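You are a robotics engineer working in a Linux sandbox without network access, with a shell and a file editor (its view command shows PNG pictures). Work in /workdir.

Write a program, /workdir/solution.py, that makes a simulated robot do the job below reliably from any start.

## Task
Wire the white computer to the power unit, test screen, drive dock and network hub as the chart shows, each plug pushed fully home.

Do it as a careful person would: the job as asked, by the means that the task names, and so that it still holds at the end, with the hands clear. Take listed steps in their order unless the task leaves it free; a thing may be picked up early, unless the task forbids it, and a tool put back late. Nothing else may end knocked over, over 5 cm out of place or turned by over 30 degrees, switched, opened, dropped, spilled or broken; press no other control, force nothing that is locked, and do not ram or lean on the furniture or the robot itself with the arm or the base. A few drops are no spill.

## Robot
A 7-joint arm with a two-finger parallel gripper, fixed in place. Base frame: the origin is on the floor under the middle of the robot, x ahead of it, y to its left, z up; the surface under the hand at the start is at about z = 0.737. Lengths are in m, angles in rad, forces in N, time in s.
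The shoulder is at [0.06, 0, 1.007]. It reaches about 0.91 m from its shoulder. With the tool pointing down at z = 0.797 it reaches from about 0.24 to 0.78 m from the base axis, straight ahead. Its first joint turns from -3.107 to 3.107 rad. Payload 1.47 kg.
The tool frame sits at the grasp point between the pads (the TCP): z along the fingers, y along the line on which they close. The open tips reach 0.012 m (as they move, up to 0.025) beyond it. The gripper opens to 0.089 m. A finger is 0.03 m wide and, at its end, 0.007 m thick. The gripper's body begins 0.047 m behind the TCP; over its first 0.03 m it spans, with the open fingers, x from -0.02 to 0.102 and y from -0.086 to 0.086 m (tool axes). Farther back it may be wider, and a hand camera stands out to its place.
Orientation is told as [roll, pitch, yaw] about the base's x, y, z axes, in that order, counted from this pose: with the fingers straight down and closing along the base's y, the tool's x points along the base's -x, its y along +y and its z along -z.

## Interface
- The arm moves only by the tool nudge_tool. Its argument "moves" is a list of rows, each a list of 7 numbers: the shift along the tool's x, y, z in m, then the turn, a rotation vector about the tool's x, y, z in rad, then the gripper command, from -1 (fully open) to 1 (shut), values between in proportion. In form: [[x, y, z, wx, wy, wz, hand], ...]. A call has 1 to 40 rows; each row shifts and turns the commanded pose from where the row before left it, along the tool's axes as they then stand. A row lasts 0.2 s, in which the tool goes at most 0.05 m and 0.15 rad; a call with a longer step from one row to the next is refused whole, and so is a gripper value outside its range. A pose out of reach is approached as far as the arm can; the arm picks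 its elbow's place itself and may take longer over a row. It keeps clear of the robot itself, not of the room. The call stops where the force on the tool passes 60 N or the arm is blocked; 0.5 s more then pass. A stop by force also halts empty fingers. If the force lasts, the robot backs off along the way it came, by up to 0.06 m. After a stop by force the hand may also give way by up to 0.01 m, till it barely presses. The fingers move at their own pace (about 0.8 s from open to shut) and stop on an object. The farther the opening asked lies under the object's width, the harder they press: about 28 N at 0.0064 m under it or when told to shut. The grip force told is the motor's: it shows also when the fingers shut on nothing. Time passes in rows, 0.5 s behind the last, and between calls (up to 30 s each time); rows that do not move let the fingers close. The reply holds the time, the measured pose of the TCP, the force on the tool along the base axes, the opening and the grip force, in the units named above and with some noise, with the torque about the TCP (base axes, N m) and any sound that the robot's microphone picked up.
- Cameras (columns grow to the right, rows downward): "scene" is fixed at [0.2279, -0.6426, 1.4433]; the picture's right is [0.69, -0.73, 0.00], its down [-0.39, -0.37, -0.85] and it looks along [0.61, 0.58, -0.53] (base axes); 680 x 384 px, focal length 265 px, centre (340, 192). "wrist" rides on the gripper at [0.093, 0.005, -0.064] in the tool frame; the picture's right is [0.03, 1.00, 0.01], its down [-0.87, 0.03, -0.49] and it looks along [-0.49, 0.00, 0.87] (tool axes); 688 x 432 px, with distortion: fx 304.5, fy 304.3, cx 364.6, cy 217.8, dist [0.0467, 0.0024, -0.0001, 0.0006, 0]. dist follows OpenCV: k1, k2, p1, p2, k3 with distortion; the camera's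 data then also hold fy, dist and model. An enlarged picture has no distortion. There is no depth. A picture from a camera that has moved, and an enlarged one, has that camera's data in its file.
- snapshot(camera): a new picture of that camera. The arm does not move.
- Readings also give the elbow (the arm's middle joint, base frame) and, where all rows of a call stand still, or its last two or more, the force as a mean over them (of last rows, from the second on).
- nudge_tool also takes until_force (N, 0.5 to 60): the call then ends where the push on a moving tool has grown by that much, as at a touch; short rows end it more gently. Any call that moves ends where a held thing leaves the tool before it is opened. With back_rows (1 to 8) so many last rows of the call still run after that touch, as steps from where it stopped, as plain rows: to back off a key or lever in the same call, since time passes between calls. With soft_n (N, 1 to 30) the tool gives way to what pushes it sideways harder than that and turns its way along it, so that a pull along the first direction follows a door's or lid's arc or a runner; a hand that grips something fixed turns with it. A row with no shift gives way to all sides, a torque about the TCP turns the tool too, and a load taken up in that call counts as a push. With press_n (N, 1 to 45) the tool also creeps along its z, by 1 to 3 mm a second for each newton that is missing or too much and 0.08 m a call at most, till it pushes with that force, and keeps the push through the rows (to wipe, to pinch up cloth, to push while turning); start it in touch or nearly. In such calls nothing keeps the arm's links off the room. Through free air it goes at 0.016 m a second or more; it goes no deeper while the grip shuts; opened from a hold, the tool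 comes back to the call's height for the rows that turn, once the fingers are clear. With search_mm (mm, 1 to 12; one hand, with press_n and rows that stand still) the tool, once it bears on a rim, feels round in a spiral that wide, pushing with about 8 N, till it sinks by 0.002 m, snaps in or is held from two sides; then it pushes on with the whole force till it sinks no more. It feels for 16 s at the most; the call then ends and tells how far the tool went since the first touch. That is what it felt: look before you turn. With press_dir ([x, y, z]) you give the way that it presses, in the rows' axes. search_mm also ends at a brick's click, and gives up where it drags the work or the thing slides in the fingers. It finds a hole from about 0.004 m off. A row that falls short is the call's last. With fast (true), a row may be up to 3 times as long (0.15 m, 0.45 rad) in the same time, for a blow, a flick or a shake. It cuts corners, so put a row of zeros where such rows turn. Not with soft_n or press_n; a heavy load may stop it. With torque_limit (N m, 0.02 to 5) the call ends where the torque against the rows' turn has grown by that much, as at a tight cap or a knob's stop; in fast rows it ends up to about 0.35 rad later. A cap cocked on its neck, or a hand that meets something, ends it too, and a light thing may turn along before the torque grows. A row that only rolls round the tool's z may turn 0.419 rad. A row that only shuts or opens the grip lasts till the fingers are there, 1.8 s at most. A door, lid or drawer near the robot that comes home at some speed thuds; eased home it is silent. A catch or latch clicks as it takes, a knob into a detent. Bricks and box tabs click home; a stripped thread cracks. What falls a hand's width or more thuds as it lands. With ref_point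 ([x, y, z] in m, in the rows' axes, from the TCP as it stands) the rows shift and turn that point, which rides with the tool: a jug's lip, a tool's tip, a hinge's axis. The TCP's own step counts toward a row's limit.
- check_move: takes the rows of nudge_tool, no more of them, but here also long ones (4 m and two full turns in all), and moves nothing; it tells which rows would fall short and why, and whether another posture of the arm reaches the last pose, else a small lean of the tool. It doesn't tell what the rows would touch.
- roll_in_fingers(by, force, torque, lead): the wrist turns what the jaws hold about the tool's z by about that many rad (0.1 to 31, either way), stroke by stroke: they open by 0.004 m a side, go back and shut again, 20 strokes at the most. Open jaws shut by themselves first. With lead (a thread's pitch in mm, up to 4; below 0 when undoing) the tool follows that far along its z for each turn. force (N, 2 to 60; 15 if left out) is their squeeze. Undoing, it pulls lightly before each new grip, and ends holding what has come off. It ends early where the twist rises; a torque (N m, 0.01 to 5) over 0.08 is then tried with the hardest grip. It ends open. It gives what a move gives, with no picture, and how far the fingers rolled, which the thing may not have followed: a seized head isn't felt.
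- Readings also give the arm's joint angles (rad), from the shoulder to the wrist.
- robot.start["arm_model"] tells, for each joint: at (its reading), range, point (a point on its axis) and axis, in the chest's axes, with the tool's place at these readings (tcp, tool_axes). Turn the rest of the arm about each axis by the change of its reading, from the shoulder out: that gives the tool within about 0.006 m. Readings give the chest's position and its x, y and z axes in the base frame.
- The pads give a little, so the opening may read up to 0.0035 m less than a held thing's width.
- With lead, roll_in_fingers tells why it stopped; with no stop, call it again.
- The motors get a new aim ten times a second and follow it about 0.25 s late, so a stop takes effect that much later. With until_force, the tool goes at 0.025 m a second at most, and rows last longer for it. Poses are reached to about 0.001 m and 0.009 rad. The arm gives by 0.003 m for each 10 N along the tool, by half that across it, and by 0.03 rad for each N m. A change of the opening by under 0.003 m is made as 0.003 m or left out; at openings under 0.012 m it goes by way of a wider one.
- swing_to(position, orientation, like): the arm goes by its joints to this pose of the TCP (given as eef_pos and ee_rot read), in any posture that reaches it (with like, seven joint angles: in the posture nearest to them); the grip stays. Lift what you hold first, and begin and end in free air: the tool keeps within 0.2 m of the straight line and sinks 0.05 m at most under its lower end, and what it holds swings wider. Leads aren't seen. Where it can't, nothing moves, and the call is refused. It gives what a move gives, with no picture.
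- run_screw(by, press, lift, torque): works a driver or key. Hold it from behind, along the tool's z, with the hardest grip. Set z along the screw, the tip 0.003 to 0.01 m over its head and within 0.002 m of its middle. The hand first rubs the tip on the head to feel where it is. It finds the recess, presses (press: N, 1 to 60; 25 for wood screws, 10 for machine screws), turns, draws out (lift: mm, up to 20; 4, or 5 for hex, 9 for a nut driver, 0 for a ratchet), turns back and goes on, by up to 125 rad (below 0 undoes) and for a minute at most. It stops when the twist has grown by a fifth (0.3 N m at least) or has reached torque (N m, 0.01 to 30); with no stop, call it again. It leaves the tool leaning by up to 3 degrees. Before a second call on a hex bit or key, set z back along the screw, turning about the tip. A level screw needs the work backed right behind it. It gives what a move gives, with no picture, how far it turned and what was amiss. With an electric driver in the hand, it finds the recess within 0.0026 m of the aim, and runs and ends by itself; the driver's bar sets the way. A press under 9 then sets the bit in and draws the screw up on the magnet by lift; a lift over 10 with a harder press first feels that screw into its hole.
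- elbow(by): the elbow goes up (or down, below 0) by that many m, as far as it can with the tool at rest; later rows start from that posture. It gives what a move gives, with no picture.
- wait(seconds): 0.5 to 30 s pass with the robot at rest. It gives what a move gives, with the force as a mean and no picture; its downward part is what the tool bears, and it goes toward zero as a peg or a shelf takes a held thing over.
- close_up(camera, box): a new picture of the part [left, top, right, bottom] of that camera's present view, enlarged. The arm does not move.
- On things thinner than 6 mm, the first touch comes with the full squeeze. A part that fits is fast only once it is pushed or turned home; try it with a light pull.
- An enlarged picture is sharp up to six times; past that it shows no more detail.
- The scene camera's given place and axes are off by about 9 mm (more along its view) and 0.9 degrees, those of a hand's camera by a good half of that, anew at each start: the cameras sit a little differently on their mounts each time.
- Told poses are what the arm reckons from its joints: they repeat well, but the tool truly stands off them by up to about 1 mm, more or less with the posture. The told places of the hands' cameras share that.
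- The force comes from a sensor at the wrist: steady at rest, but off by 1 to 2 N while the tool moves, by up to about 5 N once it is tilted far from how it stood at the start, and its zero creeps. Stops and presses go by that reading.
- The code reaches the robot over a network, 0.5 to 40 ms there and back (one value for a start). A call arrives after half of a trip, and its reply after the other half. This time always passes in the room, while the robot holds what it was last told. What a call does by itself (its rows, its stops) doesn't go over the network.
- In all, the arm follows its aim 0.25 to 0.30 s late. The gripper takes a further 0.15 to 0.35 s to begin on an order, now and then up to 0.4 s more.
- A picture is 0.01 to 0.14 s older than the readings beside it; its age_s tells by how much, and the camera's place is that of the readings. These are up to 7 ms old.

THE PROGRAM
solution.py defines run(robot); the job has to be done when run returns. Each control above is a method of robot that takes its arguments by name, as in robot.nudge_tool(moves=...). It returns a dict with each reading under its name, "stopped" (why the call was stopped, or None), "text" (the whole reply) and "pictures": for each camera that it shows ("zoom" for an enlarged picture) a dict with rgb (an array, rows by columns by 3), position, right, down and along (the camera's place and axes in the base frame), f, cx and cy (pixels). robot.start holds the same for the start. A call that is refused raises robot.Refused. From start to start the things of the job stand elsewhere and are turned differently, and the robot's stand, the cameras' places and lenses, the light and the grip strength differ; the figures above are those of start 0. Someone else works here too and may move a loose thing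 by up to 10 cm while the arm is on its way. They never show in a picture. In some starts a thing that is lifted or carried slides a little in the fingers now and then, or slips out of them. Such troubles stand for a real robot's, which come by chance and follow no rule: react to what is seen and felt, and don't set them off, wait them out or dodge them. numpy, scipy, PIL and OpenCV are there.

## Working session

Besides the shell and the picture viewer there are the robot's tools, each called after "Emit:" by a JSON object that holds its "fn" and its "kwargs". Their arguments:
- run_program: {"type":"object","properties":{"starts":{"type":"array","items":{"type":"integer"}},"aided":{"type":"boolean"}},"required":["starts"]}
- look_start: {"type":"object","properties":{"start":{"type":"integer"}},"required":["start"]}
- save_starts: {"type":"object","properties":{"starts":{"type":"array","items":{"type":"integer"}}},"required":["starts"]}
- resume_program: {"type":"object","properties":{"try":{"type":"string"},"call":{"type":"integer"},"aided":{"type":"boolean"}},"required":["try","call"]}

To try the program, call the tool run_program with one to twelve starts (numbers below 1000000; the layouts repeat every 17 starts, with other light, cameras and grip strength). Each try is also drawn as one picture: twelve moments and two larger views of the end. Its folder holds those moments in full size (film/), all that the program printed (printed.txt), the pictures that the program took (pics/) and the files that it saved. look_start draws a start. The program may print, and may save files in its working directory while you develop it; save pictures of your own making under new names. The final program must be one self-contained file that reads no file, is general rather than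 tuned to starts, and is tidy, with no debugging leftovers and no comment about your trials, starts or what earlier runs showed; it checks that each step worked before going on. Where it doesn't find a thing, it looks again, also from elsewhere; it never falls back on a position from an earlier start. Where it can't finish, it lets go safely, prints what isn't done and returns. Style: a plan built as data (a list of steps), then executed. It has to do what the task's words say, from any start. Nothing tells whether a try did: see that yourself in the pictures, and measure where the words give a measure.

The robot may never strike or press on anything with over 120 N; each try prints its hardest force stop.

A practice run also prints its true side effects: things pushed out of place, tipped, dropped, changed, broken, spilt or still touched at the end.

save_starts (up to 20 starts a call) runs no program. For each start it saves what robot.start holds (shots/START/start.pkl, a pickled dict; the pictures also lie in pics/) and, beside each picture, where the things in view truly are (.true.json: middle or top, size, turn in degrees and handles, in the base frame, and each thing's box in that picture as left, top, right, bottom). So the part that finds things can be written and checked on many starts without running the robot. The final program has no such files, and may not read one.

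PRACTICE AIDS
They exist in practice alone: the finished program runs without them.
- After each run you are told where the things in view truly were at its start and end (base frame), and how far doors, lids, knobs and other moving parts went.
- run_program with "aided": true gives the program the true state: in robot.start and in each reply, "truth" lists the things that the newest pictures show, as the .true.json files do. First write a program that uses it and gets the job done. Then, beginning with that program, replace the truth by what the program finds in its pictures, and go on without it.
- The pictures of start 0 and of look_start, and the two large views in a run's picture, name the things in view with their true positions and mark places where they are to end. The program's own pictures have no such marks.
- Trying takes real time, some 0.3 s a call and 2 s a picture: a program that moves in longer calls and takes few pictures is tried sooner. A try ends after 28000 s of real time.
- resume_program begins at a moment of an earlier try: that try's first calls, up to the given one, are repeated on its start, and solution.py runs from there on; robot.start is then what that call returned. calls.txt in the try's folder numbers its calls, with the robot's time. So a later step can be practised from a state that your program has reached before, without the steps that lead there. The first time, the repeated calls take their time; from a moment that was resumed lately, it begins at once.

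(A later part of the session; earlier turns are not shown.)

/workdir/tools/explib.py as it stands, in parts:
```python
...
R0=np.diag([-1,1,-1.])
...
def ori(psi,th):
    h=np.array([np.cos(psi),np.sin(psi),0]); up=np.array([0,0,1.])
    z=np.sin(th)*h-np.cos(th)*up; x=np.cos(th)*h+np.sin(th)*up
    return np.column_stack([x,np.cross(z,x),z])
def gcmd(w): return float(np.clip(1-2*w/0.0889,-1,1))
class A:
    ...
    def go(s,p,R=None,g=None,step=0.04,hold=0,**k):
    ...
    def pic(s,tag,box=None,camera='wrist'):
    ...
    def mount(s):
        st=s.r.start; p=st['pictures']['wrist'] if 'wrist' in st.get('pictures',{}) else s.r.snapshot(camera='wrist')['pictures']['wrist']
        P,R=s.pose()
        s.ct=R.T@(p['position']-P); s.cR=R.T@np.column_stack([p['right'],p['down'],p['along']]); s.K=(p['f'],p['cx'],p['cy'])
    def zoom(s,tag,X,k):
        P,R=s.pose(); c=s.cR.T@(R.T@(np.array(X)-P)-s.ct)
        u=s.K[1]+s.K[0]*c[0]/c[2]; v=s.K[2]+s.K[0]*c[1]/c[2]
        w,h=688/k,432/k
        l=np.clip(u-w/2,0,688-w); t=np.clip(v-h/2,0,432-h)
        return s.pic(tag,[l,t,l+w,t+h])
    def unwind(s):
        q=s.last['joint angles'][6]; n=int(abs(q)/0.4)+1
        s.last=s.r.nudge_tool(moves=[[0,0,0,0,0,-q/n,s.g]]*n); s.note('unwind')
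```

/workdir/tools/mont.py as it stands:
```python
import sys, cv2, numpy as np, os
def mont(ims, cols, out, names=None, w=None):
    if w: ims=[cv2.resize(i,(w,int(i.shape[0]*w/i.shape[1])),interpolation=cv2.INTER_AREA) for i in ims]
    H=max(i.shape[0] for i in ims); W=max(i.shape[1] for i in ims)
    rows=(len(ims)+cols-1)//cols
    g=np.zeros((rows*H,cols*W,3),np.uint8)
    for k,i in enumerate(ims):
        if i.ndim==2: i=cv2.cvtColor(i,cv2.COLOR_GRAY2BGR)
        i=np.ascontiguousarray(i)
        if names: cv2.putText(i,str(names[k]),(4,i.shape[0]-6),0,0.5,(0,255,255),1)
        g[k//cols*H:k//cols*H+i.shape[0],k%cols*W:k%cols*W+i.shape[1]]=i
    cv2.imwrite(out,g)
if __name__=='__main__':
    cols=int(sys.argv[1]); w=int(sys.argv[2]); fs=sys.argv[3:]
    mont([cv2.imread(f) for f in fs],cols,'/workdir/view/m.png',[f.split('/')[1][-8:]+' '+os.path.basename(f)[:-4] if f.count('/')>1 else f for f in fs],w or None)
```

```bash
cd /workdir; D=$(ls -d runs/* | tail -1); cut -c1-330 $D/log.txt | sed "s/\"joints allow a turn about the tool's z of\": \[[^]]*\]//"; python3 tools/mont.py 3 520 $D/v*_z.png $D/v*pow_w.png $D/v*usb1_w.png $D/v*hubB_w.png
```

```text
unwind 2.2 [0.4682, 0.2561, 1.1114] [0.0, -0.002, -2.583] F [-0.3, -0.3, 0.5] T [0.04, -0.06, -0.01] w 0.0889 0.1 q [0.457, 0.028, 0.105, 1.595, -0.003, 1.522, 0.003] {}
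go [0.4898 0.1918 0.972 ] {} 4.3 [0.4909, 0.1923, 0.9724] [-0.002, 0.803, 2.939] F [-0.4, 0.8, -0.6] T [-0.09, -0.08, -0.07] w 0.0889 0.1 q [0.024, -0.305, 0.49, 2.532, -0.998, 0.44, 1.573] {}
still 0.3250843644544432 {} 6.5 [0.4906, 0.1926, 0.972] [0.0, 0.801, 2.94] F [-0.4, 0.8, -0.6] T [-0.08, -0.07, -0.06] w 0.0302 0.1 q [0.026, -0.305, 0.49, 2.532, -0.998, 0.44, 1.574] {'mean force': [-0.33, 0.85, -0.64], }
go [0.6402 0.472  0.812 ] {} 9.2 [0.6403, 0.4712, 0.8124] [0.0, 0.855, 2.938] F [-0.1, 0.7, -1.2] T [-0.06, -0.11, -0.07] w 0.0302 0.0 q [0.531, 1.016, 0.511, 1.258, -1.539, 1.033, 1.897] {'mean force': [0.28, 1.39, -0.91], }
go [0.6187 0.3692 0.812 ] {} 10.8 [0.6186, 0.3701, 0.8124] [0.002, 0.848, 2.934] F [-0.3, 0.5, -1.0] T [-0.06, -0.12, -0.05] w 0.0302 0.2 q [0.33, 0.745, 0.504, 1.716, -1.625, 0.902, 2.073] {'mean force': [-0.62, 0.21, -0.85], }
go [0.5967 0.2635 0.812 ] {} 12.4 [0.5968, 0.2633, 0.812] [-0.002, 0.852, 2.936] F [-0.5, 0.5, -0.9] T [-0.06, -0.12, -0.05] w 0.0302 0.0 q [0.169, 0.515, 0.447, 2.053, -1.772, 0.728, 2.227] {'mean force': [-0.47, 0.41, -0.81], }
go [0.5873 0.2185 0.812 ] {} 13.8 [0.587, 0.2187, 0.8115] [-0.002, 0.852, 2.936] F [-0.2, 1.0, -0.6] T [-0.1, -0.05, -0.1] w 0.0302 0.0 q [0.106, 0.433, 0.417, 2.164, -1.861, 0.658, 2.293] {'mean force': [-0.45, 0.64, -0.69], }
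go [0.5779 0.1735 0.812 ] {} 15.3 [0.5785, 0.1732, 0.8124] [-0.007, 0.845, 2.929] F [-0.3, 0.9, -0.9] T [-0.09, -0.11, -0.09] w 0.0302 0.1 q [0.035, 0.356, 0.384, 2.255, -1.96, 0.578, 2.354] {'mean force': [-0.3, 0.79, -0.86], }
go [0.5685 0.1284 0.812 ] {} 16.7 [0.5679, 0.1286, 0.8117] [0.009, 0.846, 2.942] F [-0.2, 1.2, -1.0] T [-0.13, -0.11, -0.12] w 0.0302 0.0 q [-0.03, 0.293, 0.351, 2.334, -2.086, 0.524, 2.424] {'mean force': [-0.49, 0.71, -1.05], }
go [0.5591 0.0834 0.812 ] {} 18.1 [0.56, 0.0838, 0.8122] [-0.002, 0.852, 2.937] F [-0.1, 0.9, -0.9] T [-0.08, -0.1, -0.08] w 0.0302 0.0 q [-0.11, 0.244, 0.319, 2.388, -2.262, 0.464, 2.534] {'mean force': [-0.24, 0.77, -1.02], }
go [ 0.5412 -0.0028  0.812 ] {} 19.7 [0.5408, -0.0034, 0.8119] [-0.002, 0.852, 2.937] F [-0.2, 0.6, -0.9] T [-0.05, -0.1, -0.05] w 0.0302 0.0 q [-0.276, 0.178, 0.274, 2.452, -2.634, 0.374, 2.758] {'mean force': [-0.28, 0.44, -0.91], }
go [ 0.5156 -0.1251  0.812 ] {} 21.6 [0.5151, -0.1243, 0.8122] [0.005, 0.846, 2.936] F [0.2, 1.1, -0.8] T [-0.1, -0.04, -0.11] w 0.0302 0.0 q [-1.208, 0.25, 0.878, 2.456, -3.053, 0.314, 2.822] {'mean force': [0.08, 1.09, -0.43], }
go [0.5551 0.5051 0.785 ] {} 26.4 [0.5551, 0.5046, 0.7858] [-0.002, 0.001, 2.934] F [0.1, 0.1, -0.1] T [-0.03, 0.01, -0.02] w 0.0151 0.0 q [0.449, 1.26, 0.885, 0.827, -0.864, 1.328, 1.285] {'mean force': [0.04, 0.23, -0.08], }
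go [0.5551 0.5051 0.745 ] {'until_force': 4} 30.1 [0.5553, 0.5046, 0.7627] [0.0, 0.001, 2.934] F [0.2, -0.5, 0.4] T [0.01, 0.06, 0.0] w 0.0151 0.2 q [0.454, 1.292, 0.862, 0.829, -0.864, 1.292, 1.285] {'stopped': "stopped in row 16: the force on the tool changed by as much as was asked; the commanded pose now lies on the row's li
still 0.6625421822272216 {} 31.2 [0.5552, 0.5048, 0.7627] [-0.002, 0.001, 2.934] F [0.3, -0.2, 0.0] T [0.01, 0.03, 0.0] w 0.0151 0.1 q [0.454, 1.292, 0.864, 0.831, -0.866, 1.29, 1.286] {'mean force': [0.25, -0.31, 0.03], }
go [0.5551 0.5051 0.785 ] {} 33.0 [0.5549, 0.505, 0.7851] [0.0, 0.002, 2.943] F [-0.1, -0.1, -0.2] T [0.01, -0.02, 0.0] w 0.0353 0.0 q [0.456, 1.257, 0.867, 0.826, -0.846, 1.325, 1.272] {'mean force': [0.05, -0.11, -0.28], }
go [0.5551 0.5051 0.745 ] {'until_force': 4} 36.6 [0.5552, 0.5048, 0.7619] [0.0, 0.002, 2.943] F [-0.3, 0.2, -0.1] T [-0.04, -0.03, 0.0] w 0.0353 0.1 q [0.459, 1.288, 0.846, 0.829, -0.85, 1.286, 1.272] {'stopped': "stopped in row 15: the force on the tool changed by as much as was asked; the commanded pose now lies on the row's 
still 0.21259842519685035 {} 37.7 [0.5552, 0.5048, 0.7619] [0.0, 0.002, 2.943] F [-0.3, 0.1, -0.2] T [-0.03, -0.03, 0.0] w 0.0353 0.1 q [0.459, 1.288, 0.846, 0.829, -0.85, 1.286, 1.272] {'mean force': [-0.31, -0.02, -0.08], }
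go [0.5551 0.5051 0.785 ] {} 40.1 [0.5551, 0.506, 0.7851] [-0.003, 0.499, 2.931] F [-0.1, 0.3, -1.2] T [-0.06, -0.08, -0.02] w 0.0151 0.1 q [0.518, 1.016, 0.625, 1.272, -1.194, 1.045, 1.731] {'mean force': [0.07, 0.24, -1.16], }
go [0.5551 0.5051 0.745 ] {'until_force': 4} 43.1 [0.5555, 0.5055, 0.7668] [-0.002, 0.499, 2.932] F [0.0, 0.3, -0.4] T [-0.06, -0.01, -0.01] w 0.0151 0.6 q [0.529, 1.045, 0.604, 1.265, -1.206, 1.021, 1.747] {'stopped': "stopped in row 13: the force on the tool changed by as much as was asked; the commanded pose now lies on the r
still 0.6625421822272216 {} 44.2 [0.5556, 0.5055, 0.7668] [-0.003, 0.499, 2.931] F [0.3, 0.3, -0.5] T [-0.05, 0.02, -0.02] w 0.0151 0.0 q [0.529, 1.044, 0.604, 1.267, -1.206, 1.021, 1.747] {'mean force': [0.11, 0.35, -0.43], }
go [0.5551 0.5051 0.785 ] {} 46.0 [0.5547, 0.5046, 0.7847] [-0.003, 0.499, 2.931] F [0.1, 0.3, -0.8] T [-0.05, -0.02, -0.01] w 0.0353 0.0 q [0.52, 1.009, 0.614, 1.281, -1.185, 1.037, 1.731] {'mean force': [-0.12, 0.36, -0.76], }
go [0.5551 0.5051 0.745 ] {'until_force': 4} 49.1 [0.5557, 0.5053, 0.7662] [-0.002, 0.499, 2.932] F [-0.3, 0.7, -0.4] T [-0.11, -0.05, -0.04] w 0.0353 0.1 q [0.534, 1.042, 0.593, 1.265, -1.197, 1.016, 1.744] {'stopped': "stopped in row 13: the force on the tool changed by as much as was asked; the commanded pose now lies on the 
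still 0.21259842519685035 {} 50.2 [0.5551, 0.5046, 0.766] [-0.003, 0.499, 2.931] F [-0.1, 0.3, -0.3] T [-0.05, -0.01, -0.02] w 0.0353 0.0 q [0.532, 1.038, 0.593, 1.274, -1.197, 1.012, 1.747] {'mean force': [-0.15, 0.43, -0.34], }
go [0.5551 0.5051 0.785 ] {} 52.4 [0.5556, 0.5061, 0.7857] [0.005, 0.799, 2.941] F [0.2, 0.7, -1.0] T [-0.08, -0.07, -0.07] w 0.0151 0.1 q [0.675, 0.963, 0.445, 1.367, -1.424, 1.051, 2.004] {'mean force': [0.14, 0.65, -0.95], }
go [0.5551 0.5051 0.745 ] {'until_force': 4} 55.6 [0.555, 0.5061, 0.7656] [0.005, 0.799, 2.941] F [0.0, 0.4, -0.2] T [-0.11, -0.05, -0.11] w 0.0151 0.1 q [0.689, 1.002, 0.426, 1.351, -1.438, 1.035, 2.028] {'stopped': "stopped in row 14: the force on the tool changed by as much as was asked; the commanded pose now lies on the row
still 0.6625421822272216 {} 56.8 [0.5551, 0.5062, 0.7656] [0.005, 0.799, 2.941] F [0.2, 0.6, -0.8] T [-0.1, -0.07, -0.1] w 0.0151 0.0 q [0.689, 1.002, 0.426, 1.351, -1.44, 1.035, 2.028] {'mean force': [0.19, 0.46, -0.54], }
go [0.5551 0.5051 0.785 ] {} 58.5 [0.5554, 0.5043, 0.7849] [0.001, 0.801, 2.939] F [0.4, 0.8, -0.8] T [-0.09, -0.02, -0.1] w 0.0353 0.0 q [0.681, 0.96, 0.435, 1.375, -1.422, 1.042, 2.011] {'mean force': [0.25, 0.77, -0.78], }
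go [0.5551 0.5051 0.745 ] {'until_force': 4} 61.7 [0.5554, 0.5049, 0.7654] [0.001, 0.801, 2.939] F [-0.1, 0.6, -0.3] T [-0.09, -0.08, -0.09] w 0.0353 0.0 q [0.693, 0.998, 0.417, 1.356, -1.436, 1.026, 2.033] {'stopped': "stopped in row 13: the force on the tool changed by as much as was asked; the commanded pose now lies on the r
still 0.21259842519685035 {} 62.8 [0.5555, 0.5049, 0.7654] [0.001, 0.801, 2.939] F [-0.1, 0.6, -0.4] T [-0.06, -0.04, -0.06] w 0.0353 0.0 q [0.693, 0.998, 0.417, 1.356, -1.438, 1.026, 2.033] {'mean force': [-0.15, 0.72, -0.58], }
go [0.5551 0.5051 0.8   ] {} 64.4 [0.5545, 0.5053, 0.7991] [0.001, 0.801, 2.939] F [-0.1, 0.9, -1.1] T [-0.1, -0.1, -0.09] w 0.0353 0.0 q [0.682, 0.93, 0.433, 1.382, -1.398, 1.047, 1.991] {}
```

View /workdir/view/m.png

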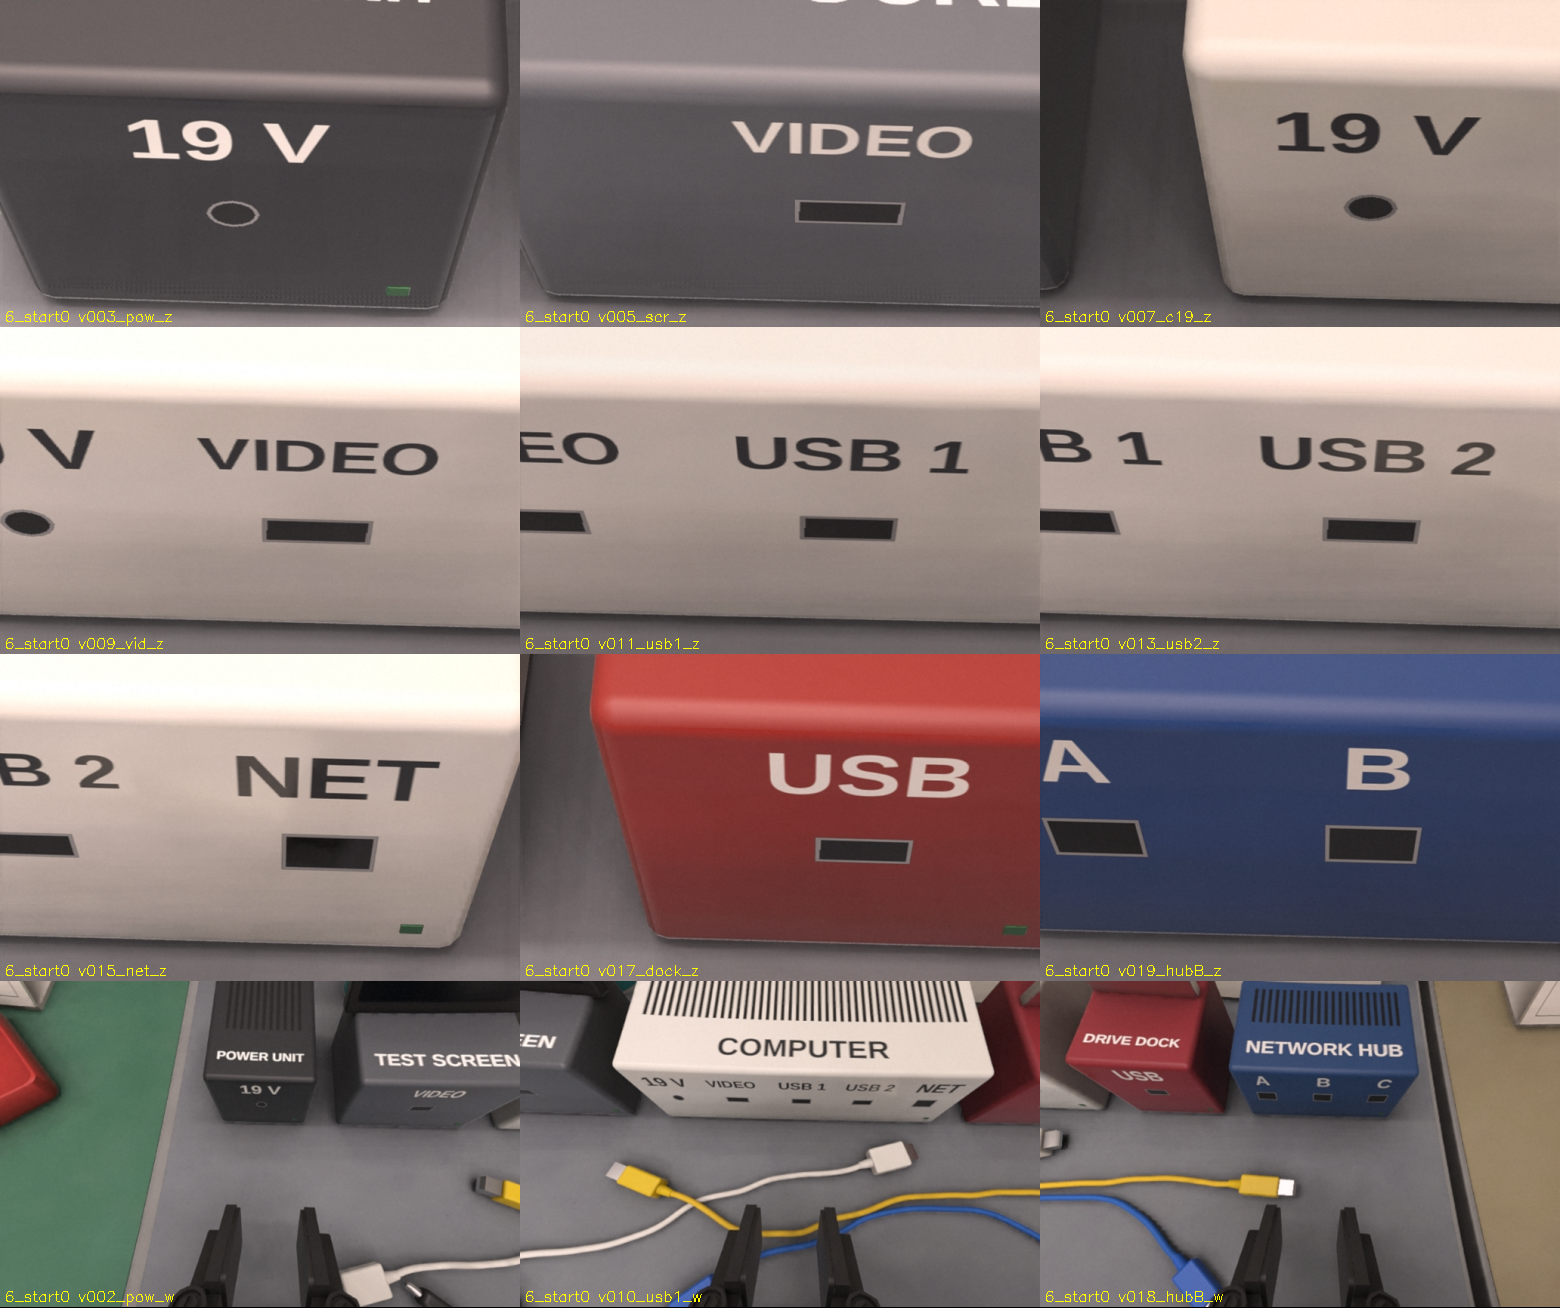

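```bash
cd /workdir; grep -m1 -o "'stopped.*" runs/006_start0/log.txt
```

```text
'stopped': "stopped in row 16: the force on the tool changed by as much as was asked; the commanded pose now lies on the row's line, as far along as the tool got", "joints allow a turn about the tool's z of": [1.92, -4.363], 'stopped in row 16': "the force on the tool changed by as much as was asked; the commanded pose now lies on the row's line, as far along as the tool got"}
```

```bash
cd /workdir && cat tools/explib.py > solution.py; cat >> solution.py <<'E'
def run(robot):
    a=A(robot); a.mount()
    psi=-0.2056; O=np.array([0.6856,0.151,0.772]); h=np.array([np.cos(psi),np.sin(psi),0]); l=np.array([-h[1],h[0],0]); up=np.array([0,0,1.])
    S=dict(pow=0.305,scr=0.2,c19=0.092,vid=0.046,usb1=0,usb2=-0.046,net=-0.092,dock=-0.187,hubA=-0.27,hubB=-0.313,hubC=-0.356)
    a.g=gcmd(0.0889)
    a.go(O-0.09*h+0.05*up,ori(psi+np.pi,0),hold=3)
    for n in ('vid','usb2'): a.zoom(n,O+S[n]*l,4)
    a.go(O-0.2*h+0.1*up)
    a.unwind(); a.g=gcmd(0.02)
    def view(names,dpsi,th,back,hi):
        X=O+np.mean([S[n] for n in names])*l
        hh=np.array([np.cos(psi+dpsi),np.sin(psi+dpsi),0])
        a.go(X-back*hh+hi*up,ori(psi+dpsi,th),hold=3)
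        for n in names: a.zoom(n,O+S[n]*l,5)
    C=('c19','usb1','net')
    view(C,0.7,0.8,0.13,0.08)
    view(('pow','scr'),0.7,0.9,0.13,0.06)
    view(('pow','scr'),0.0,1.0,0.14,0.04)
    view(('scr','c19'),-0.3,0.9,0.13,0.05)
    view(('c19','vid','usb1','usb2','net'),0,1.05,0.15,0.04)
    a.pic('w')
    view(C,0,0.55,0.12,0.08)
    view(C,-0.7,0.8,0.13,0.08)
    view(('dock','hubA','hubB'),-0.5,0.8,0.13,0.08)
    view(('hubA','hubB','hubC'),-0.2,0.55,0.12,0.08)
    view(('net','dock','hubA'),0.4,0.6,0.12,0.08)
    view(('hubA','hubB','hubC'),0.6,0.9,0.13,0.06)
E
cat > tools/cam.py <<'E'
import pickle, cv2, numpy as np
from scipy.spatial.transform import Rotation as Rot
np.set_printoptions(precision=4,suppress=True,linewidth=200)
class V:
    def __init__(s,f,cal=np.zeros(6)):
        d=pickle.load(open(f[:-4]+'.pkl','rb')); s.d=d; s.im=cv2.imread(f[:-4]+'.png'); s.name=f[:-4].split('_',2)[-1]
        s.R0=np.column_stack([d['right'],d['down'],d['along']]); u,_,vt=np.linalg.svd(s.R0); s.R0=u@vt; s.p0=np.array(d['position']); s.set(cal)
    def set(s,cal):
        s.R=s.R0@Rot.from_rotvec(cal[:3]).as_matrix(); s.p=s.p0+s.R0@cal[3:]
    def proj(s,X):
        c=(np.asarray(X)-s.p)@s.R; x=c[...,0]/c[...,2]; y=c[...,1]/c[...,2]; d=s.d
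        if 'dist' in d:
            k1,k2,p1,p2,k3=d['dist']; r=x*x+y*y; g=1+k1*r+k2*r*r
            x,y=x*g+2*p1*x*y+p2*(r+2*x*x),y*g+p1*(r+2*y*y)+2*p2*x*y
        return np.stack([d['cx']+d['f']*x,d['cy']+d.get('fy',d['f'])*y],-1)
    def rect(s,O,a,b,wa,wb,res):
        A,B=np.meshgrid(np.arange(-round(wa/res),round(wa/res)+1)*res,np.arange(-round(wb/res),round(wb/res)+1)*res)
        m=s.proj(O+A[...,None]*a+B[...,None]*b).astype(np.float32)
        return cv2.remap(s.im,m[...,0],m[...,1],cv2.INTER_LINEAR)
E
```

```text
(no output)
```

Emit:
{"fn": "run_program", "kwargs": {"starts": [0,17], "aided": true}}

```text
start 0: the program ran to its end; ended at 32 s after 49 calls; force stops 0; side effects: none; picture: runs/007_start0/film.png
truly, at the start (base frame, m): black lead middle [0.476, 0.214, 0.74]; black plug middle [0.589, 0.364, 0.743], turned -45.0 degrees; black plug middle [0.443, 0.024, 0.743], turned -175.0 degrees; yellow lead middle [0.597, 0.097, 0.74]; yellow plug middle [0.649, 0.278, 0.744], turned -32.0 degrees; yellow plug middle [0.569, -0.096, 0.743], turned 165.0 degrees; white lead middle [0.621, 0.245, 0.74]; white plug middle [0.61, 0.409, 0.742], turned 4.0 degrees; white plug middle [0.634, 0.081, 0.742], turned -175.0 degrees; blue lead middle [0.577, 0.085, 0.74]; blue plug middle [0.562, 0.239, 0.742], turned 23.0 degrees; blue plug middle [0.511, -0.046, 0.742], turned 127.0 degrees
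truly, at the end (base frame, m): black plug middle [0.443, 0.024, 0.743], turned -175.0 degrees; yellow lead middle [0.597, 0.097, 0.74]; yellow plug middle [0.569, -0.096, 0.743], turned 165.0 degrees; white lead middle [0.621, 0.245, 0.74]; white plug middle [0.61, 0.409, 0.742], turned 4.0 degrees; white plug middle [0.634, 0.081, 0.742], turned -175.0 degrees; blue lead middle [0.577, 0.085, 0.74]; blue plug middle [0.562, 0.239, 0.742], turned 23.0 degrees; blue plug middle [0.511, -0.046, 0.742], turned 127.0 degrees; cream top shell middle [0.447, -0.366, 0.742], turned -120.0 degrees; blue circuit board middle [0.579, -0.466, 0.757], turned -86.0 degrees; rib rest middle [0.579, -0.469, 0.742], turned -86.0 degrees; keypad case middle [0.485, -0.521, 0.745], turned -131.0 degrees; wiring chart middle [0.889, -0.041, 0.878], turned -103.0 degrees

start 17: the program ran to its end; ended at 31 s after 49 calls; force stops 0; side effects: none; picture: runs/007_start17/film.png
truly, at the start (base frame, m): black lead middle [0.475, 0.213, 0.74]; black plug middle [0.588, 0.362, 0.743], turned -46.0 degrees; black plug middle [0.443, 0.023, 0.743], turned -175.0 degrees; yellow lead middle [0.598, 0.096, 0.74]; yellow plug middle [0.648, 0.279, 0.744], turned -29.0 degrees; yellow plug middle [0.569, -0.097, 0.743], turned 166.0 degrees; white lead middle [0.621, 0.245, 0.74]; white plug middle [0.61, 0.409, 0.742], turned 4.0 degrees; white plug middle [0.634, 0.081, 0.742], turned -175.0 degrees; blue lead middle [0.577, 0.086, 0.74]; blue plug middle [0.561, 0.239, 0.742], turned 24.0 degrees; blue plug middle [0.509, -0.043, 0.742], turned 124.0 degrees; cream top shell middle [0.447, -0.366, 0.742], turned -120.0 degrees
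truly, at the end (base frame, m): black lead middle [0.475, 0.213, 0.74]; black plug middle [0.443, 0.023, 0.743], turned -175.0 degrees; yellow lead middle [0.598, 0.096, 0.74]; yellow plug middle [0.569, -0.097, 0.743], turned 166.0 degrees; white lead middle [0.621, 0.245, 0.74]; white plug middle [0.61, 0.409, 0.742], turned 4.0 degrees; white plug middle [0.634, 0.081, 0.742], turned -175.0 degrees; blue lead middle [0.577, 0.086, 0.74]; blue plug middle [0.561, 0.239, 0.742], turned 24.0 degrees; blue plug middle [0.509, -0.043, 0.742], turned 124.0 degrees; cream top shell middle [0.447, -0.366, 0.742], turned -120.0 degrees; wiring chart middle [0.889, -0.041, 0.878], turned -103.0 degrees; blue circuit board middle [0.579, -0.466, 0.757], turned -86.0 degrees
```

```bash
cd /workdir && cat > /tmp/c.py <<'E'
import sys,glob; sys.path.insert(0,'tools')
from cam import *; from mont import mont
psi=-0.2056; O=np.array([0.6856,0.151,0.772]); h=np.array([np.cos(psi),np.sin(psi),0]); l=np.array([-h[1],h[0],0]); up=np.array([0,0,1.])
S=dict(pow=0.305,scr=0.2,c19=0.092,vid=0.046,usb1=0,usb2=-0.046,net=-0.092,dock=-0.187,hubA=-0.27,hubB=-0.313,hubC=-0.356)
ims=[];N=[]
for f in sorted(glob.glob('runs/007_start*/v*.png')):
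    v=V(f)
    if v.name in S:
        im=v.rect(O+S[v.name]*l,-l,-up,0.016,0.011,0.00005); ims.append(im); N.append(v.name)
        if 12<=int(f.split('/v')[1][:3])<=16:
            g=im.mean(2); m=(g<0.5*(np.percentile(g,1)+np.median(g))*0.75).astype(np.uint8)
            n,lab,st,ce=cv2.connectedComponentsWithStats(m); k=1+np.argmin(np.linalg.norm(ce[1:]-[320,220],axis=1)); cx,cy=ce[k].astype(int)
            from scipy.signal import find_peaks
            out=[]
            for p in (g[cy-8:cy+8].mean(0),g[:,cx-8:cx+8].mean(1)):
                d=np.abs(np.gradient(p)); pk,_=find_peaks(d,height=d.max()*0.25,distance=6); out.append(pk*0.05-pk.mean()*0.05)
            print(v.name,out)
mont(ims,10,'view/m.png',N,150)
E
python3 /tmp/c.py
```

```text
c19 [array([-13.8357,  -3.4857,  -1.1357,   0.9143,   3.0643,   4.5143,   9.9643]), array([0.])]
vid [array([-10.525,  -8.075,  -4.925,  -3.325,  -2.075,  -0.425,   3.825,   5.925,   7.525,  12.075]), array([-6.275,  6.275])]
usb1 [array([-9.9045, -8.0045, -5.7045, -3.8545, -2.1045, -0.4545,  2.5455,  4.1455,  5.5955,  7.2955, 10.4455]), array([-0.625,  0.625])]
usb2 [array([-8.8227, -7.0227, -4.6727, -2.8727, -1.1227,  0.4773,  0.7773,  3.3773,  5.0773,  6.5773,  8.2273]), array([-0.55,  0.55])]
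net [array([-6.3083, -4.5083, -1.3083,  2.0917,  3.9917,  6.0417]), array([0.])]
c19 [array([-4.1375, -3.4375,  3.4125,  4.1625]), array([-3.975, -3.275,  3.325,  3.925])]
vid [array([-8.4875, -7.6375,  7.6625,  8.4625]), array([-3.55, -2.8 ,  2.8 ,  3.55])]
usb1 [array([-7.525, -6.625,  6.725,  7.425]), array([-3.6125, -2.8625,  2.9375,  3.5375])]
usb2 [array([-7.45, -6.6 ,  6.65,  7.4 ]), array([-3.6125, -2.9125,  2.8875,  3.6375])]
net [array([-7.2375, -6.4875,  6.5125,  7.2125]), array([-5.45, -4.55,  4.6 ,  5.4 ])]
```

View /workdir/view/m.png

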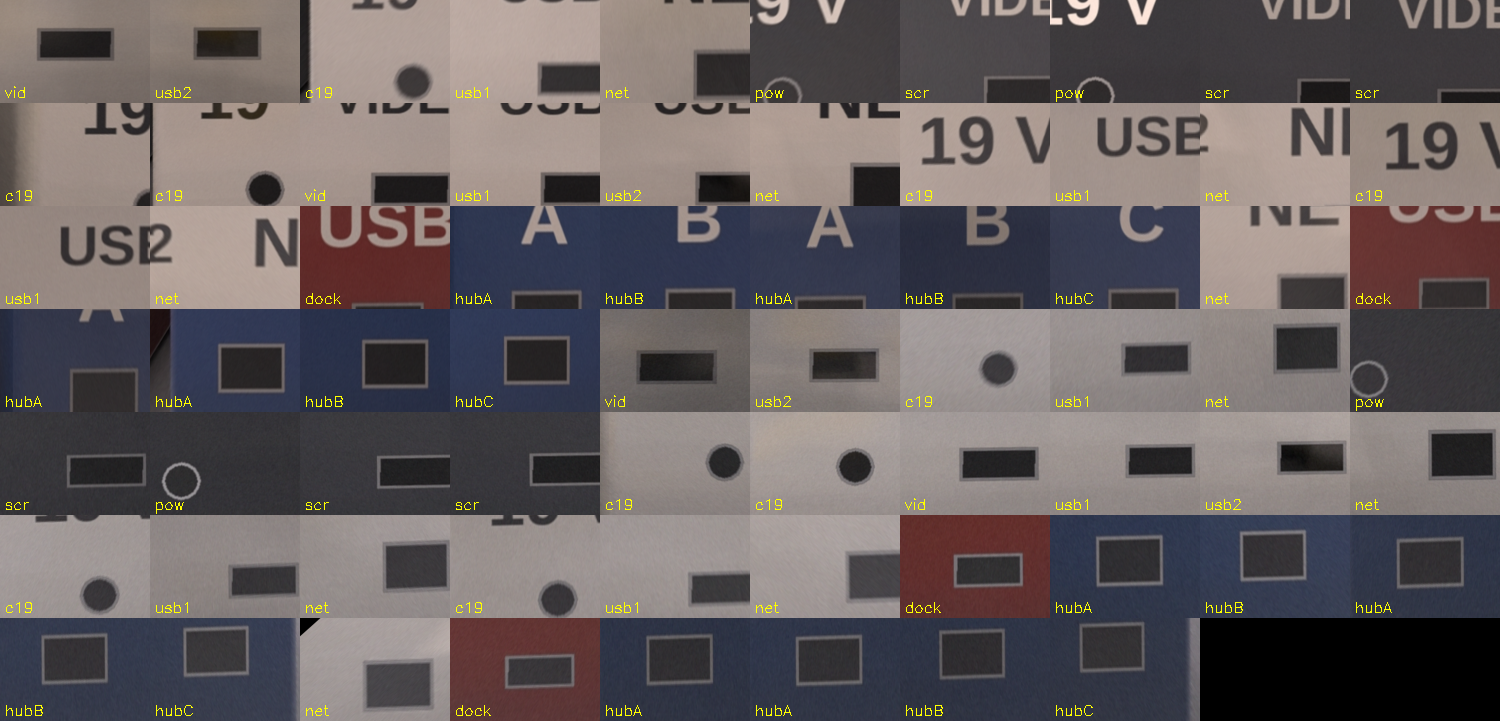

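```bash
cd /workdir && cat > tools/sock.py <<'E'
from cam import *
from scipy.optimize import least_squares
up=np.array([0,0,1.])
SZ=dict(black=(0.0067,0.0067),white=(0.0152,0.0057),blue=(0.0132,0.0057),yellow=(0.0129,0.0092))
KIND=dict(pow='black',scr='white',c19='black',vid='white',usb1='blue',usb2='blue',net='yellow',dock='blue',hubA='yellow',hubB='yellow',hubC='yellow')
def templ(kind,res):
    w,hh=SZ[kind]; m=0.0035
    A,B=np.meshgrid(*[np.arange(-round((d/2+m)/res),round((d/2+m)/res)+1)*res for d in (w,hh)])
    sd=np.hypot(A,B)-w/2 if kind=='black' else np.maximum(abs(A)-w/2,abs(B)-hh/2)
    hole=np.clip(0.5-sd/(3*res),0,1); rim=np.clip(0.5-(sd-0.00078)/(3*res),0,1)-hole
    return [(t-t.mean()).astype(np.float32) for t in (hole,rim)]
def find(v,X,l,kind,reach):
    res=0.0001
    g=v.rect(X,-l,-up,reach+0.012,reach*1.5+0.009,res).astype(np.float32)
    T=templ(kind,res); G=np.array([[(a*b).sum() for b in T] for a in T]); Gi=np.linalg.inv(G)
    ex=0; var=0; co=0; n=T[0].size; one=np.ones_like(T[0])
    for c in cv2.split(g):
        c=cv2.GaussianBlur(c-c.mean(),(0,0),1)
        r=np.stack([cv2.matchTemplate(c,t,cv2.TM_CCORR) for t in T],-1); k=r@Gi
        ex=ex+(k*r).sum(-1); co=co+k
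        var=var+cv2.matchTemplate(c*c,one,cv2.TM_CCORR)-cv2.matchTemplate(c,one,cv2.TM_CCORR)**2/n+n*2
    sc=ex/var*(co[...,1]>co[...,0])
    j,i=np.unravel_index(np.argmax(sc[1:-1,1:-1]),sc[1:-1,1:-1].shape); j+=1; i+=1
    pk=lambda a,b,c:0.5*(a-c)/(a-2*b+c)
    di=i+pk(*sc[j,i-1:i+2])-sc.shape[1]//2; dj=j+pk(*sc[j-1:j+2,i])-sc.shape[0]//2
    return v.proj(X-l*di*res-up*dj*res),sc[j,i]
def solve(files,psi,O,S):
    l=np.array([-np.sin(psi),np.cos(psi),0])
    vs=[V(f) for f in files]
    for v in vs: v.name=v.name.replace('_z','')
    vs=[v for v in vs if v.name in S]; names=list(S)
    x=np.r_[np.zeros(6),np.concatenate([O+S[n]*l for n in names])]
    for reach in (0.018,0.006,0.003):
        obs=[]
        for v in vs:
            v.set(x[:6]); k=names.index(v.name); uv,sc=find(v,x[6+3*k:9+3*k],l,KIND[v.name],reach)
            if sc>0.55: obs.append((v,k,uv,sc))
        def res(x):
            out=[]
            for v,k,uv,sc in obs:
                v.set(x[:6]); X=x[6+3*k:9+3*k]; out.append((v.proj(X)-uv)/v.d['f']*np.linalg.norm(X-v.p)*1000)
            return np.concatenate(out)
        x=least_squares(res,x,loss='soft_l1',f_scale=0.5,x_scale=0.001).x
        P=x[6:].reshape(-1,3); l=P[0]-P[-1]; l[2]=0; l/=np.linalg.norm(l)
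        print(len(obs),len(vs),'rms',res(x).std(),abs(res(x)).max(),'score',np.min([o[3] for o in obs]),np.median([o[3] for o in obs]))
    h=np.cross(l,up); print('cal',x[:6].round(5).tolist(),'psi',np.arctan2(h[1],h[0]),'O',P[4])
    print((((P-P[4])@np.array([h,l,up]).T)*1000).round(2).T)
E
cat > /tmp/d.py <<'E'
import sys,glob; sys.path.insert(0,'tools')
from sock import *
S=dict(pow=0.308,scr=0.197,c19=0.092,vid=0.046,usb1=0,usb2=-0.046,net=-0.092,dock=-0.187,hubA=-0.27,hubB=-0.313,hubC=-0.356)
solve(sorted(glob.glob('runs/00[67]_start0/v*.png')),-0.2056,np.array([0.6856,0.147,0.768]),S)
solve(sorted(glob.glob('runs/007_start17/v*.png')),-0.2056,np.array([0.6856,0.147,0.768]),S)
E
time python3 /tmp/d.py
```

```text
43 43 rms 0.21490835665320343 0.7841687937436848 score 0.63464564 0.9488218
43 43 rms 0.21311928822441223 0.7879791695539269 score 0.73945004 0.9739495
43 43 rms 0.21292629965816345 0.7877453169017079 score 0.73960346 0.9740838
cal [-0.00227, -0.00561, -0.00492, -0.00331, -0.00441, -0.00354] psi -0.19681821834483695 O [0.6823 0.1457 0.7735]
[[   0.16   -0.32    0.12    0.61    0.     -0.16    0.14   -0.06    0.32    0.56    0.16]
 [ 319.84  200.02   92.13   48.28    0.    -45.66  -91.92 -182.01 -263.13 -305.19 -347.17]
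 [   0.36    0.85   -0.16   -0.84    0.     -0.01   -0.48   -0.38   -1.18   -1.45    0.19]]
34 34 rms 0.18991248588742393 0.6716870684137254 score 0.7923762 0.95003736
34 34 rms 0.1900528955732404 0.6701780500778525 score 0.8332372 0.9563025
34 34 rms 0.1900391253838601 0.6698165186984923 score 0.8339121 0.9562577
cal [-0.00048, -0.0067, 0.00241, -0.00072, 0.00024, -0.0018] psi -0.19700646619301473 O [0.6823 0.1456 0.7745]
[[   0.91    0.54   -0.2     2.67    0.      2.92    0.04    0.99    0.29    0.16    0.91]
 [ 321.06  199.74   91.88   49.36    0.    -46.81  -92.14 -181.73 -263.19 -305.3  -348.08]
 [  -1.52   -0.65    0.33   -2.56    0.     -2.7     0.04   -2.08   -0.71   -0.36   -2.15]]
real	0m13.800s
user	0m13.230s
sys	0m0.851s
```

```bash
cd /workdir && cat >> tools/sock.py <<'E'
    y=np.r_[x[:6],P[4],np.arctan2(h[1],h[0]),np.delete((P-P[4])@l,4)]
    def res2(y):
        l=np.array([-np.sin(y[9]),np.cos(y[9]),0]); u=np.insert(y[10:],4,0)
        return res(np.r_[y[:6],(y[6:9]+u[:,None]*l).ravel()])
    r=least_squares(res2,y,x_scale=0.001); y=r.x
    print('planar rms',res2(y).std(),y[:10].round(5).tolist(),(y[10:]*1000).round(2)); print(' sd',np.sqrt(np.diag(np.linalg.inv(r.jac.T@r.jac)))[:10]*0.3*1000)
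E
python3 /tmp/d.py | grep -A1 planar
```

```text
planar rms 0.2584116518444438 [-0.00269, -0.00438, -0.00438, -0.00351, -0.00445, -0.00362, 0.68247, 0.14553, 0.77319, -0.19753] [ 320.1   199.96   92.13   48.26  -45.71  -91.94 -181.98 -263.12 -305.05 -347.24]
 sd [1.9772 1.7146 0.749  0.3602 0.4714 0.3539 0.1232 0.1582 0.2547 0.2933]
--
planar rms 0.24863864603995853 [-0.00316, -0.00735, 0.00278, -0.00056, -6e-05, -0.00112, 0.68228, 0.14556, 0.77371, -0.19736] [ 320.21  199.88   91.95   48.62  -45.78  -92.06 -182.3  -263.16 -305.15 -347.18]
 sd [2.5645 1.513  0.702  0.3359 0.6032 0.3454 0.1483 0.1778 0.2721 0.3631]
```

```bash
cd /workdir && python3 - <<'E'
s=open('tools/cam.py').read()
s=s.replace("d=pickle.load(open(f[:-4]+'.pkl','rb'));","d=json.load(open(f[:-4]+'.json')) if os.path.exists(f[:-4]+'.json') else pickle.load(open(f[:-4]+'.pkl','rb'));").replace("import pickle,","import os, json, pickle,")
open('tools/cam.py','w').write(s)
E
cat tools/explib.py > solution.py; cat >> solution.py <<'E'
def run(robot):
    a=A(robot); a.mount(); up=np.array([0,0,1.])
    a.unwind(); a.g=gcmd(0.04)
    a.go([0.55,0.2,0.9],ori(0.3,0.3))
    for n,c,yaw in (('black',[0.589,0.364,0.743],-45),('white',[0.61,0.409,0.7425],4),('yellow',[0.569,-0.096,0.7435],165),('blue',[0.511,-0.046,0.742],127)):
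        ps=np.radians(yaw+90); h=np.array([np.cos(ps),np.sin(ps),0]); c=np.array(c)
        if n=='yellow': a.go([0.55,0.2,0.86],ori(0,0.3))
        a.go(c-0.04*h+0.06*up,ori(ps,0.6),hold=3); a.zoom(n+'_top',c,4)
        ps=-0.2 if n in('white','yellow') else (-0.7 if n=='black' else -0.9); h=np.array([np.cos(ps),np.sin(ps),0])
        a.go(c-0.16*h+0.06*up,ori(ps,1.0),hold=3); a.zoom(n+'_side',c,6)
E
```

```text
(no output)
```

Emit:
{"fn": "run_program", "kwargs": {"starts": [0], "aided": true}}

```text
start 0: the program ran to its end; ended at 38 s after 19 calls; force stops 0; side effects: none; picture: runs/008_start0/film.png
truly, at the start (base frame, m): black lead middle [0.476, 0.214, 0.74]; black plug middle [0.589, 0.364, 0.743], turned -45.0 degrees; black plug middle [0.443, 0.024, 0.743], turned -175.0 degrees; yellow lead middle [0.597, 0.097, 0.74]; yellow plug middle [0.649, 0.278, 0.744], turned -32.0 degrees; yellow plug middle [0.569, -0.096, 0.743], turned 165.0 degrees; white lead middle [0.621, 0.245, 0.74]; white plug middle [0.61, 0.409, 0.742], turned 4.0 degrees; white plug middle [0.634, 0.081, 0.742], turned -175.0 degrees; blue lead middle [0.577, 0.085, 0.74]; blue plug middle [0.562, 0.239, 0.742], turned 23.0 degrees; blue plug middle [0.511, -0.046, 0.742], turned 127.0 degrees
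truly, at the end (base frame, m): black lead middle [0.476, 0.214, 0.74]; black plug middle [0.443, 0.024, 0.743], turned -175.0 degrees; yellow lead middle [0.597, 0.097, 0.74]; yellow plug middle [0.569, -0.096, 0.743], turned 165.0 degrees; white lead middle [0.621, 0.245, 0.74]; white plug middle [0.61, 0.409, 0.742], turned 4.0 degrees; white plug middle [0.634, 0.081, 0.742], turned -175.0 degrees; blue lead middle [0.577, 0.085, 0.74]; blue plug middle [0.562, 0.239, 0.742], turned 23.0 degrees; blue plug middle [0.511, -0.046, 0.742], turned 127.0 degrees; cream top shell middle [0.447, -0.366, 0.742], turned -120.0 degrees
```

```bash
cd /workdir && cut -c1-260 runs/008_start0/log.txt | sed "s/F \[.*w 0/w 0/"; cat > /tmp/e.py <<'E'
import sys,glob; sys.path.insert(0,'tools')
from cam import *; from mont import mont
cal=np.array([-0.00269, -0.00438, -0.00438, -0.00351, -0.00445, -0.00362]); up=np.array([0,0,1.])
ims=[]
for n,c,yaw,t in (('black',[0.589,0.364,0.743],-45,0),('white',[0.61,0.409,0.7425],4,0.003),('yellow',[0.569,-0.096,0.7435],165,0.004),('blue',[0.511,-0.046,0.742],127,0.003)):
    ps=np.radians(yaw+90); h=np.array([np.cos(ps),np.sin(ps),0]); l=np.cross(up,h); c=np.array(c)
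    v=V(glob.glob(f'runs/008_start0/v*{n}_top.png')[0],cal)
    im=v.rect(c+t*up,h,-l,0.03,0.015,0.00008)
    for k in range(-30,31):
        x=int(375+k*12.5); cv2.line(im,(x,0),(x,376 if k%5==0 else 12),(0,0,255) if k==0 else (0,200,0),1)
    for k in range(-15,16):
        y=int(188+k*12.5); cv2.line(im,(751,y),(0 if k%5==0 else 739,y),(0,0,255) if k==0 else (0,200,0),1)
    ims+=[im,V(glob.glob(f'runs/008_start0/v*{n}_side.png')[0],cal).im[30:406]]
mont(ims,2,'view/m.png')
E
python3 /tmp/e.py
```

```text
unwind 2.2 [0.4682, 0.2561, 1.1114] [0.0, -0.002, -2.583] w 0.0889 0.1 q [0.457, 0.028, 0.105, 1.595, -0.003, 1.522, 0.003] {"joints allow a turn about the tool's z of": [2.967, -2.967]}
go [0.55 0.2  0.9 ] {} 3.9 [0.5512, 0.2009, 0.9008] [0.002, 0.3, -2.834] w 0.0403 0.1 q [0.365, 0.105, 0.03, 2.222, -0.061, 0.517, 0.136] {"joints allow a turn about the tool's z of": [2.967, -3.142]}
go [0.5607 0.3357 0.803 ] {} 6.1 [0.5609, 0.3359, 0.8027] [-0.002, 0.606, -2.36] w 0.0403 0.0 q [0.223, 0.522, 0.353, 2.203, 0.005, -0.14, -0.309] {'mean force': [0.48, 0.58, -0.18], "joints allow a turn about the tool's
go [0.4666 0.4671 0.803 ] {} 9.8 [0.4671, 0.4673, 0.803] [0.002, 1.0, 2.445] w 0.0403 0.1 q [1.885, 1.569, -1.374, 1.314, 0.489, 1.22, 1.574] {'mean force': [-0.81, 0.75, -1.11], "joints allow a turn about the tool's
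go [0.6128 0.3691 0.8025] {} 14.4 [0.6127, 0.3686, 0.8031] [0.002, 0.595, -1.497] w 0.0403 0.1 q [-0.354, 1.171, 1.098, 1.587, -0.613, 0.691, -0.941] {'mean force': [-0.14, -0.15, 0.09], "joints allow a turn about the
go [0.4532 0.4408 0.8025] {} 18.8 [0.4533, 0.4411, 0.8027] [-0.005, 1.0, 2.934] w 0.0403 0.2 q [1.337, 1.098, -0.124, 1.302, 2.018, -1.031, -0.888] {'mean force': [-0.65, 0.88, -0.91], "joints allow a turn about the t
go [0.55 0.2  0.86] {} 21.6 [0.5499, 0.2024, 0.8595] [0.0, 0.3, -3.138] w 0.0403 0.0 q [0.199, 0.6, 0.426, 1.569, 2.602, -0.817, -2.285] {"joints allow a turn about the tool's z of": [5.585, -1.222]}
go [ 0.5794 -0.0574  0.8035] {} 26.3 [0.5792, -0.0603, 0.8044] [0.002, 0.604, 1.307] w 0.0403 0.1 q [0.188, 1.197, -0.122, 0.829, 2.697, -1.389, -1.035] {'mean force': [-0.3, -0.16, -0.54], "joints allow a turn about
go [ 0.4122 -0.0642  0.8035] {} 30.4 [0.4122, -0.064, 0.8025] [-0.012, 1.002, 2.928] w 0.0403 0.0 q [0.122, 0.695, -0.255, 3.025, 0.014, -1.553, 0.209] {'mean force': [0.16, 1.34, -0.89], "joints allow a turn about the
go [ 0.5429 -0.0219  0.802 ] {} 34.6 [0.5337, -0.0237, 0.8024] [-0.037, 0.613, 0.759] w 0.0403 0.1 q [0.218, 1.346, -0.337, 0.618, 3.061, -1.656, -0.696] {'out of reach, approached as far as the arm can': 'row 17 (row 
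go [0.4115 0.0793 0.802 ] {} 38.0 [0.4113, 0.0782, 0.8016] [-0.007, 0.997, 2.236] w 0.0403 0.0 q [1.208, 0.709, -0.276, 2.307, 2.054, -0.888, -0.244] {'mean force': [-0.39, 0.99, -1.34], "joints allow a turn about th
```

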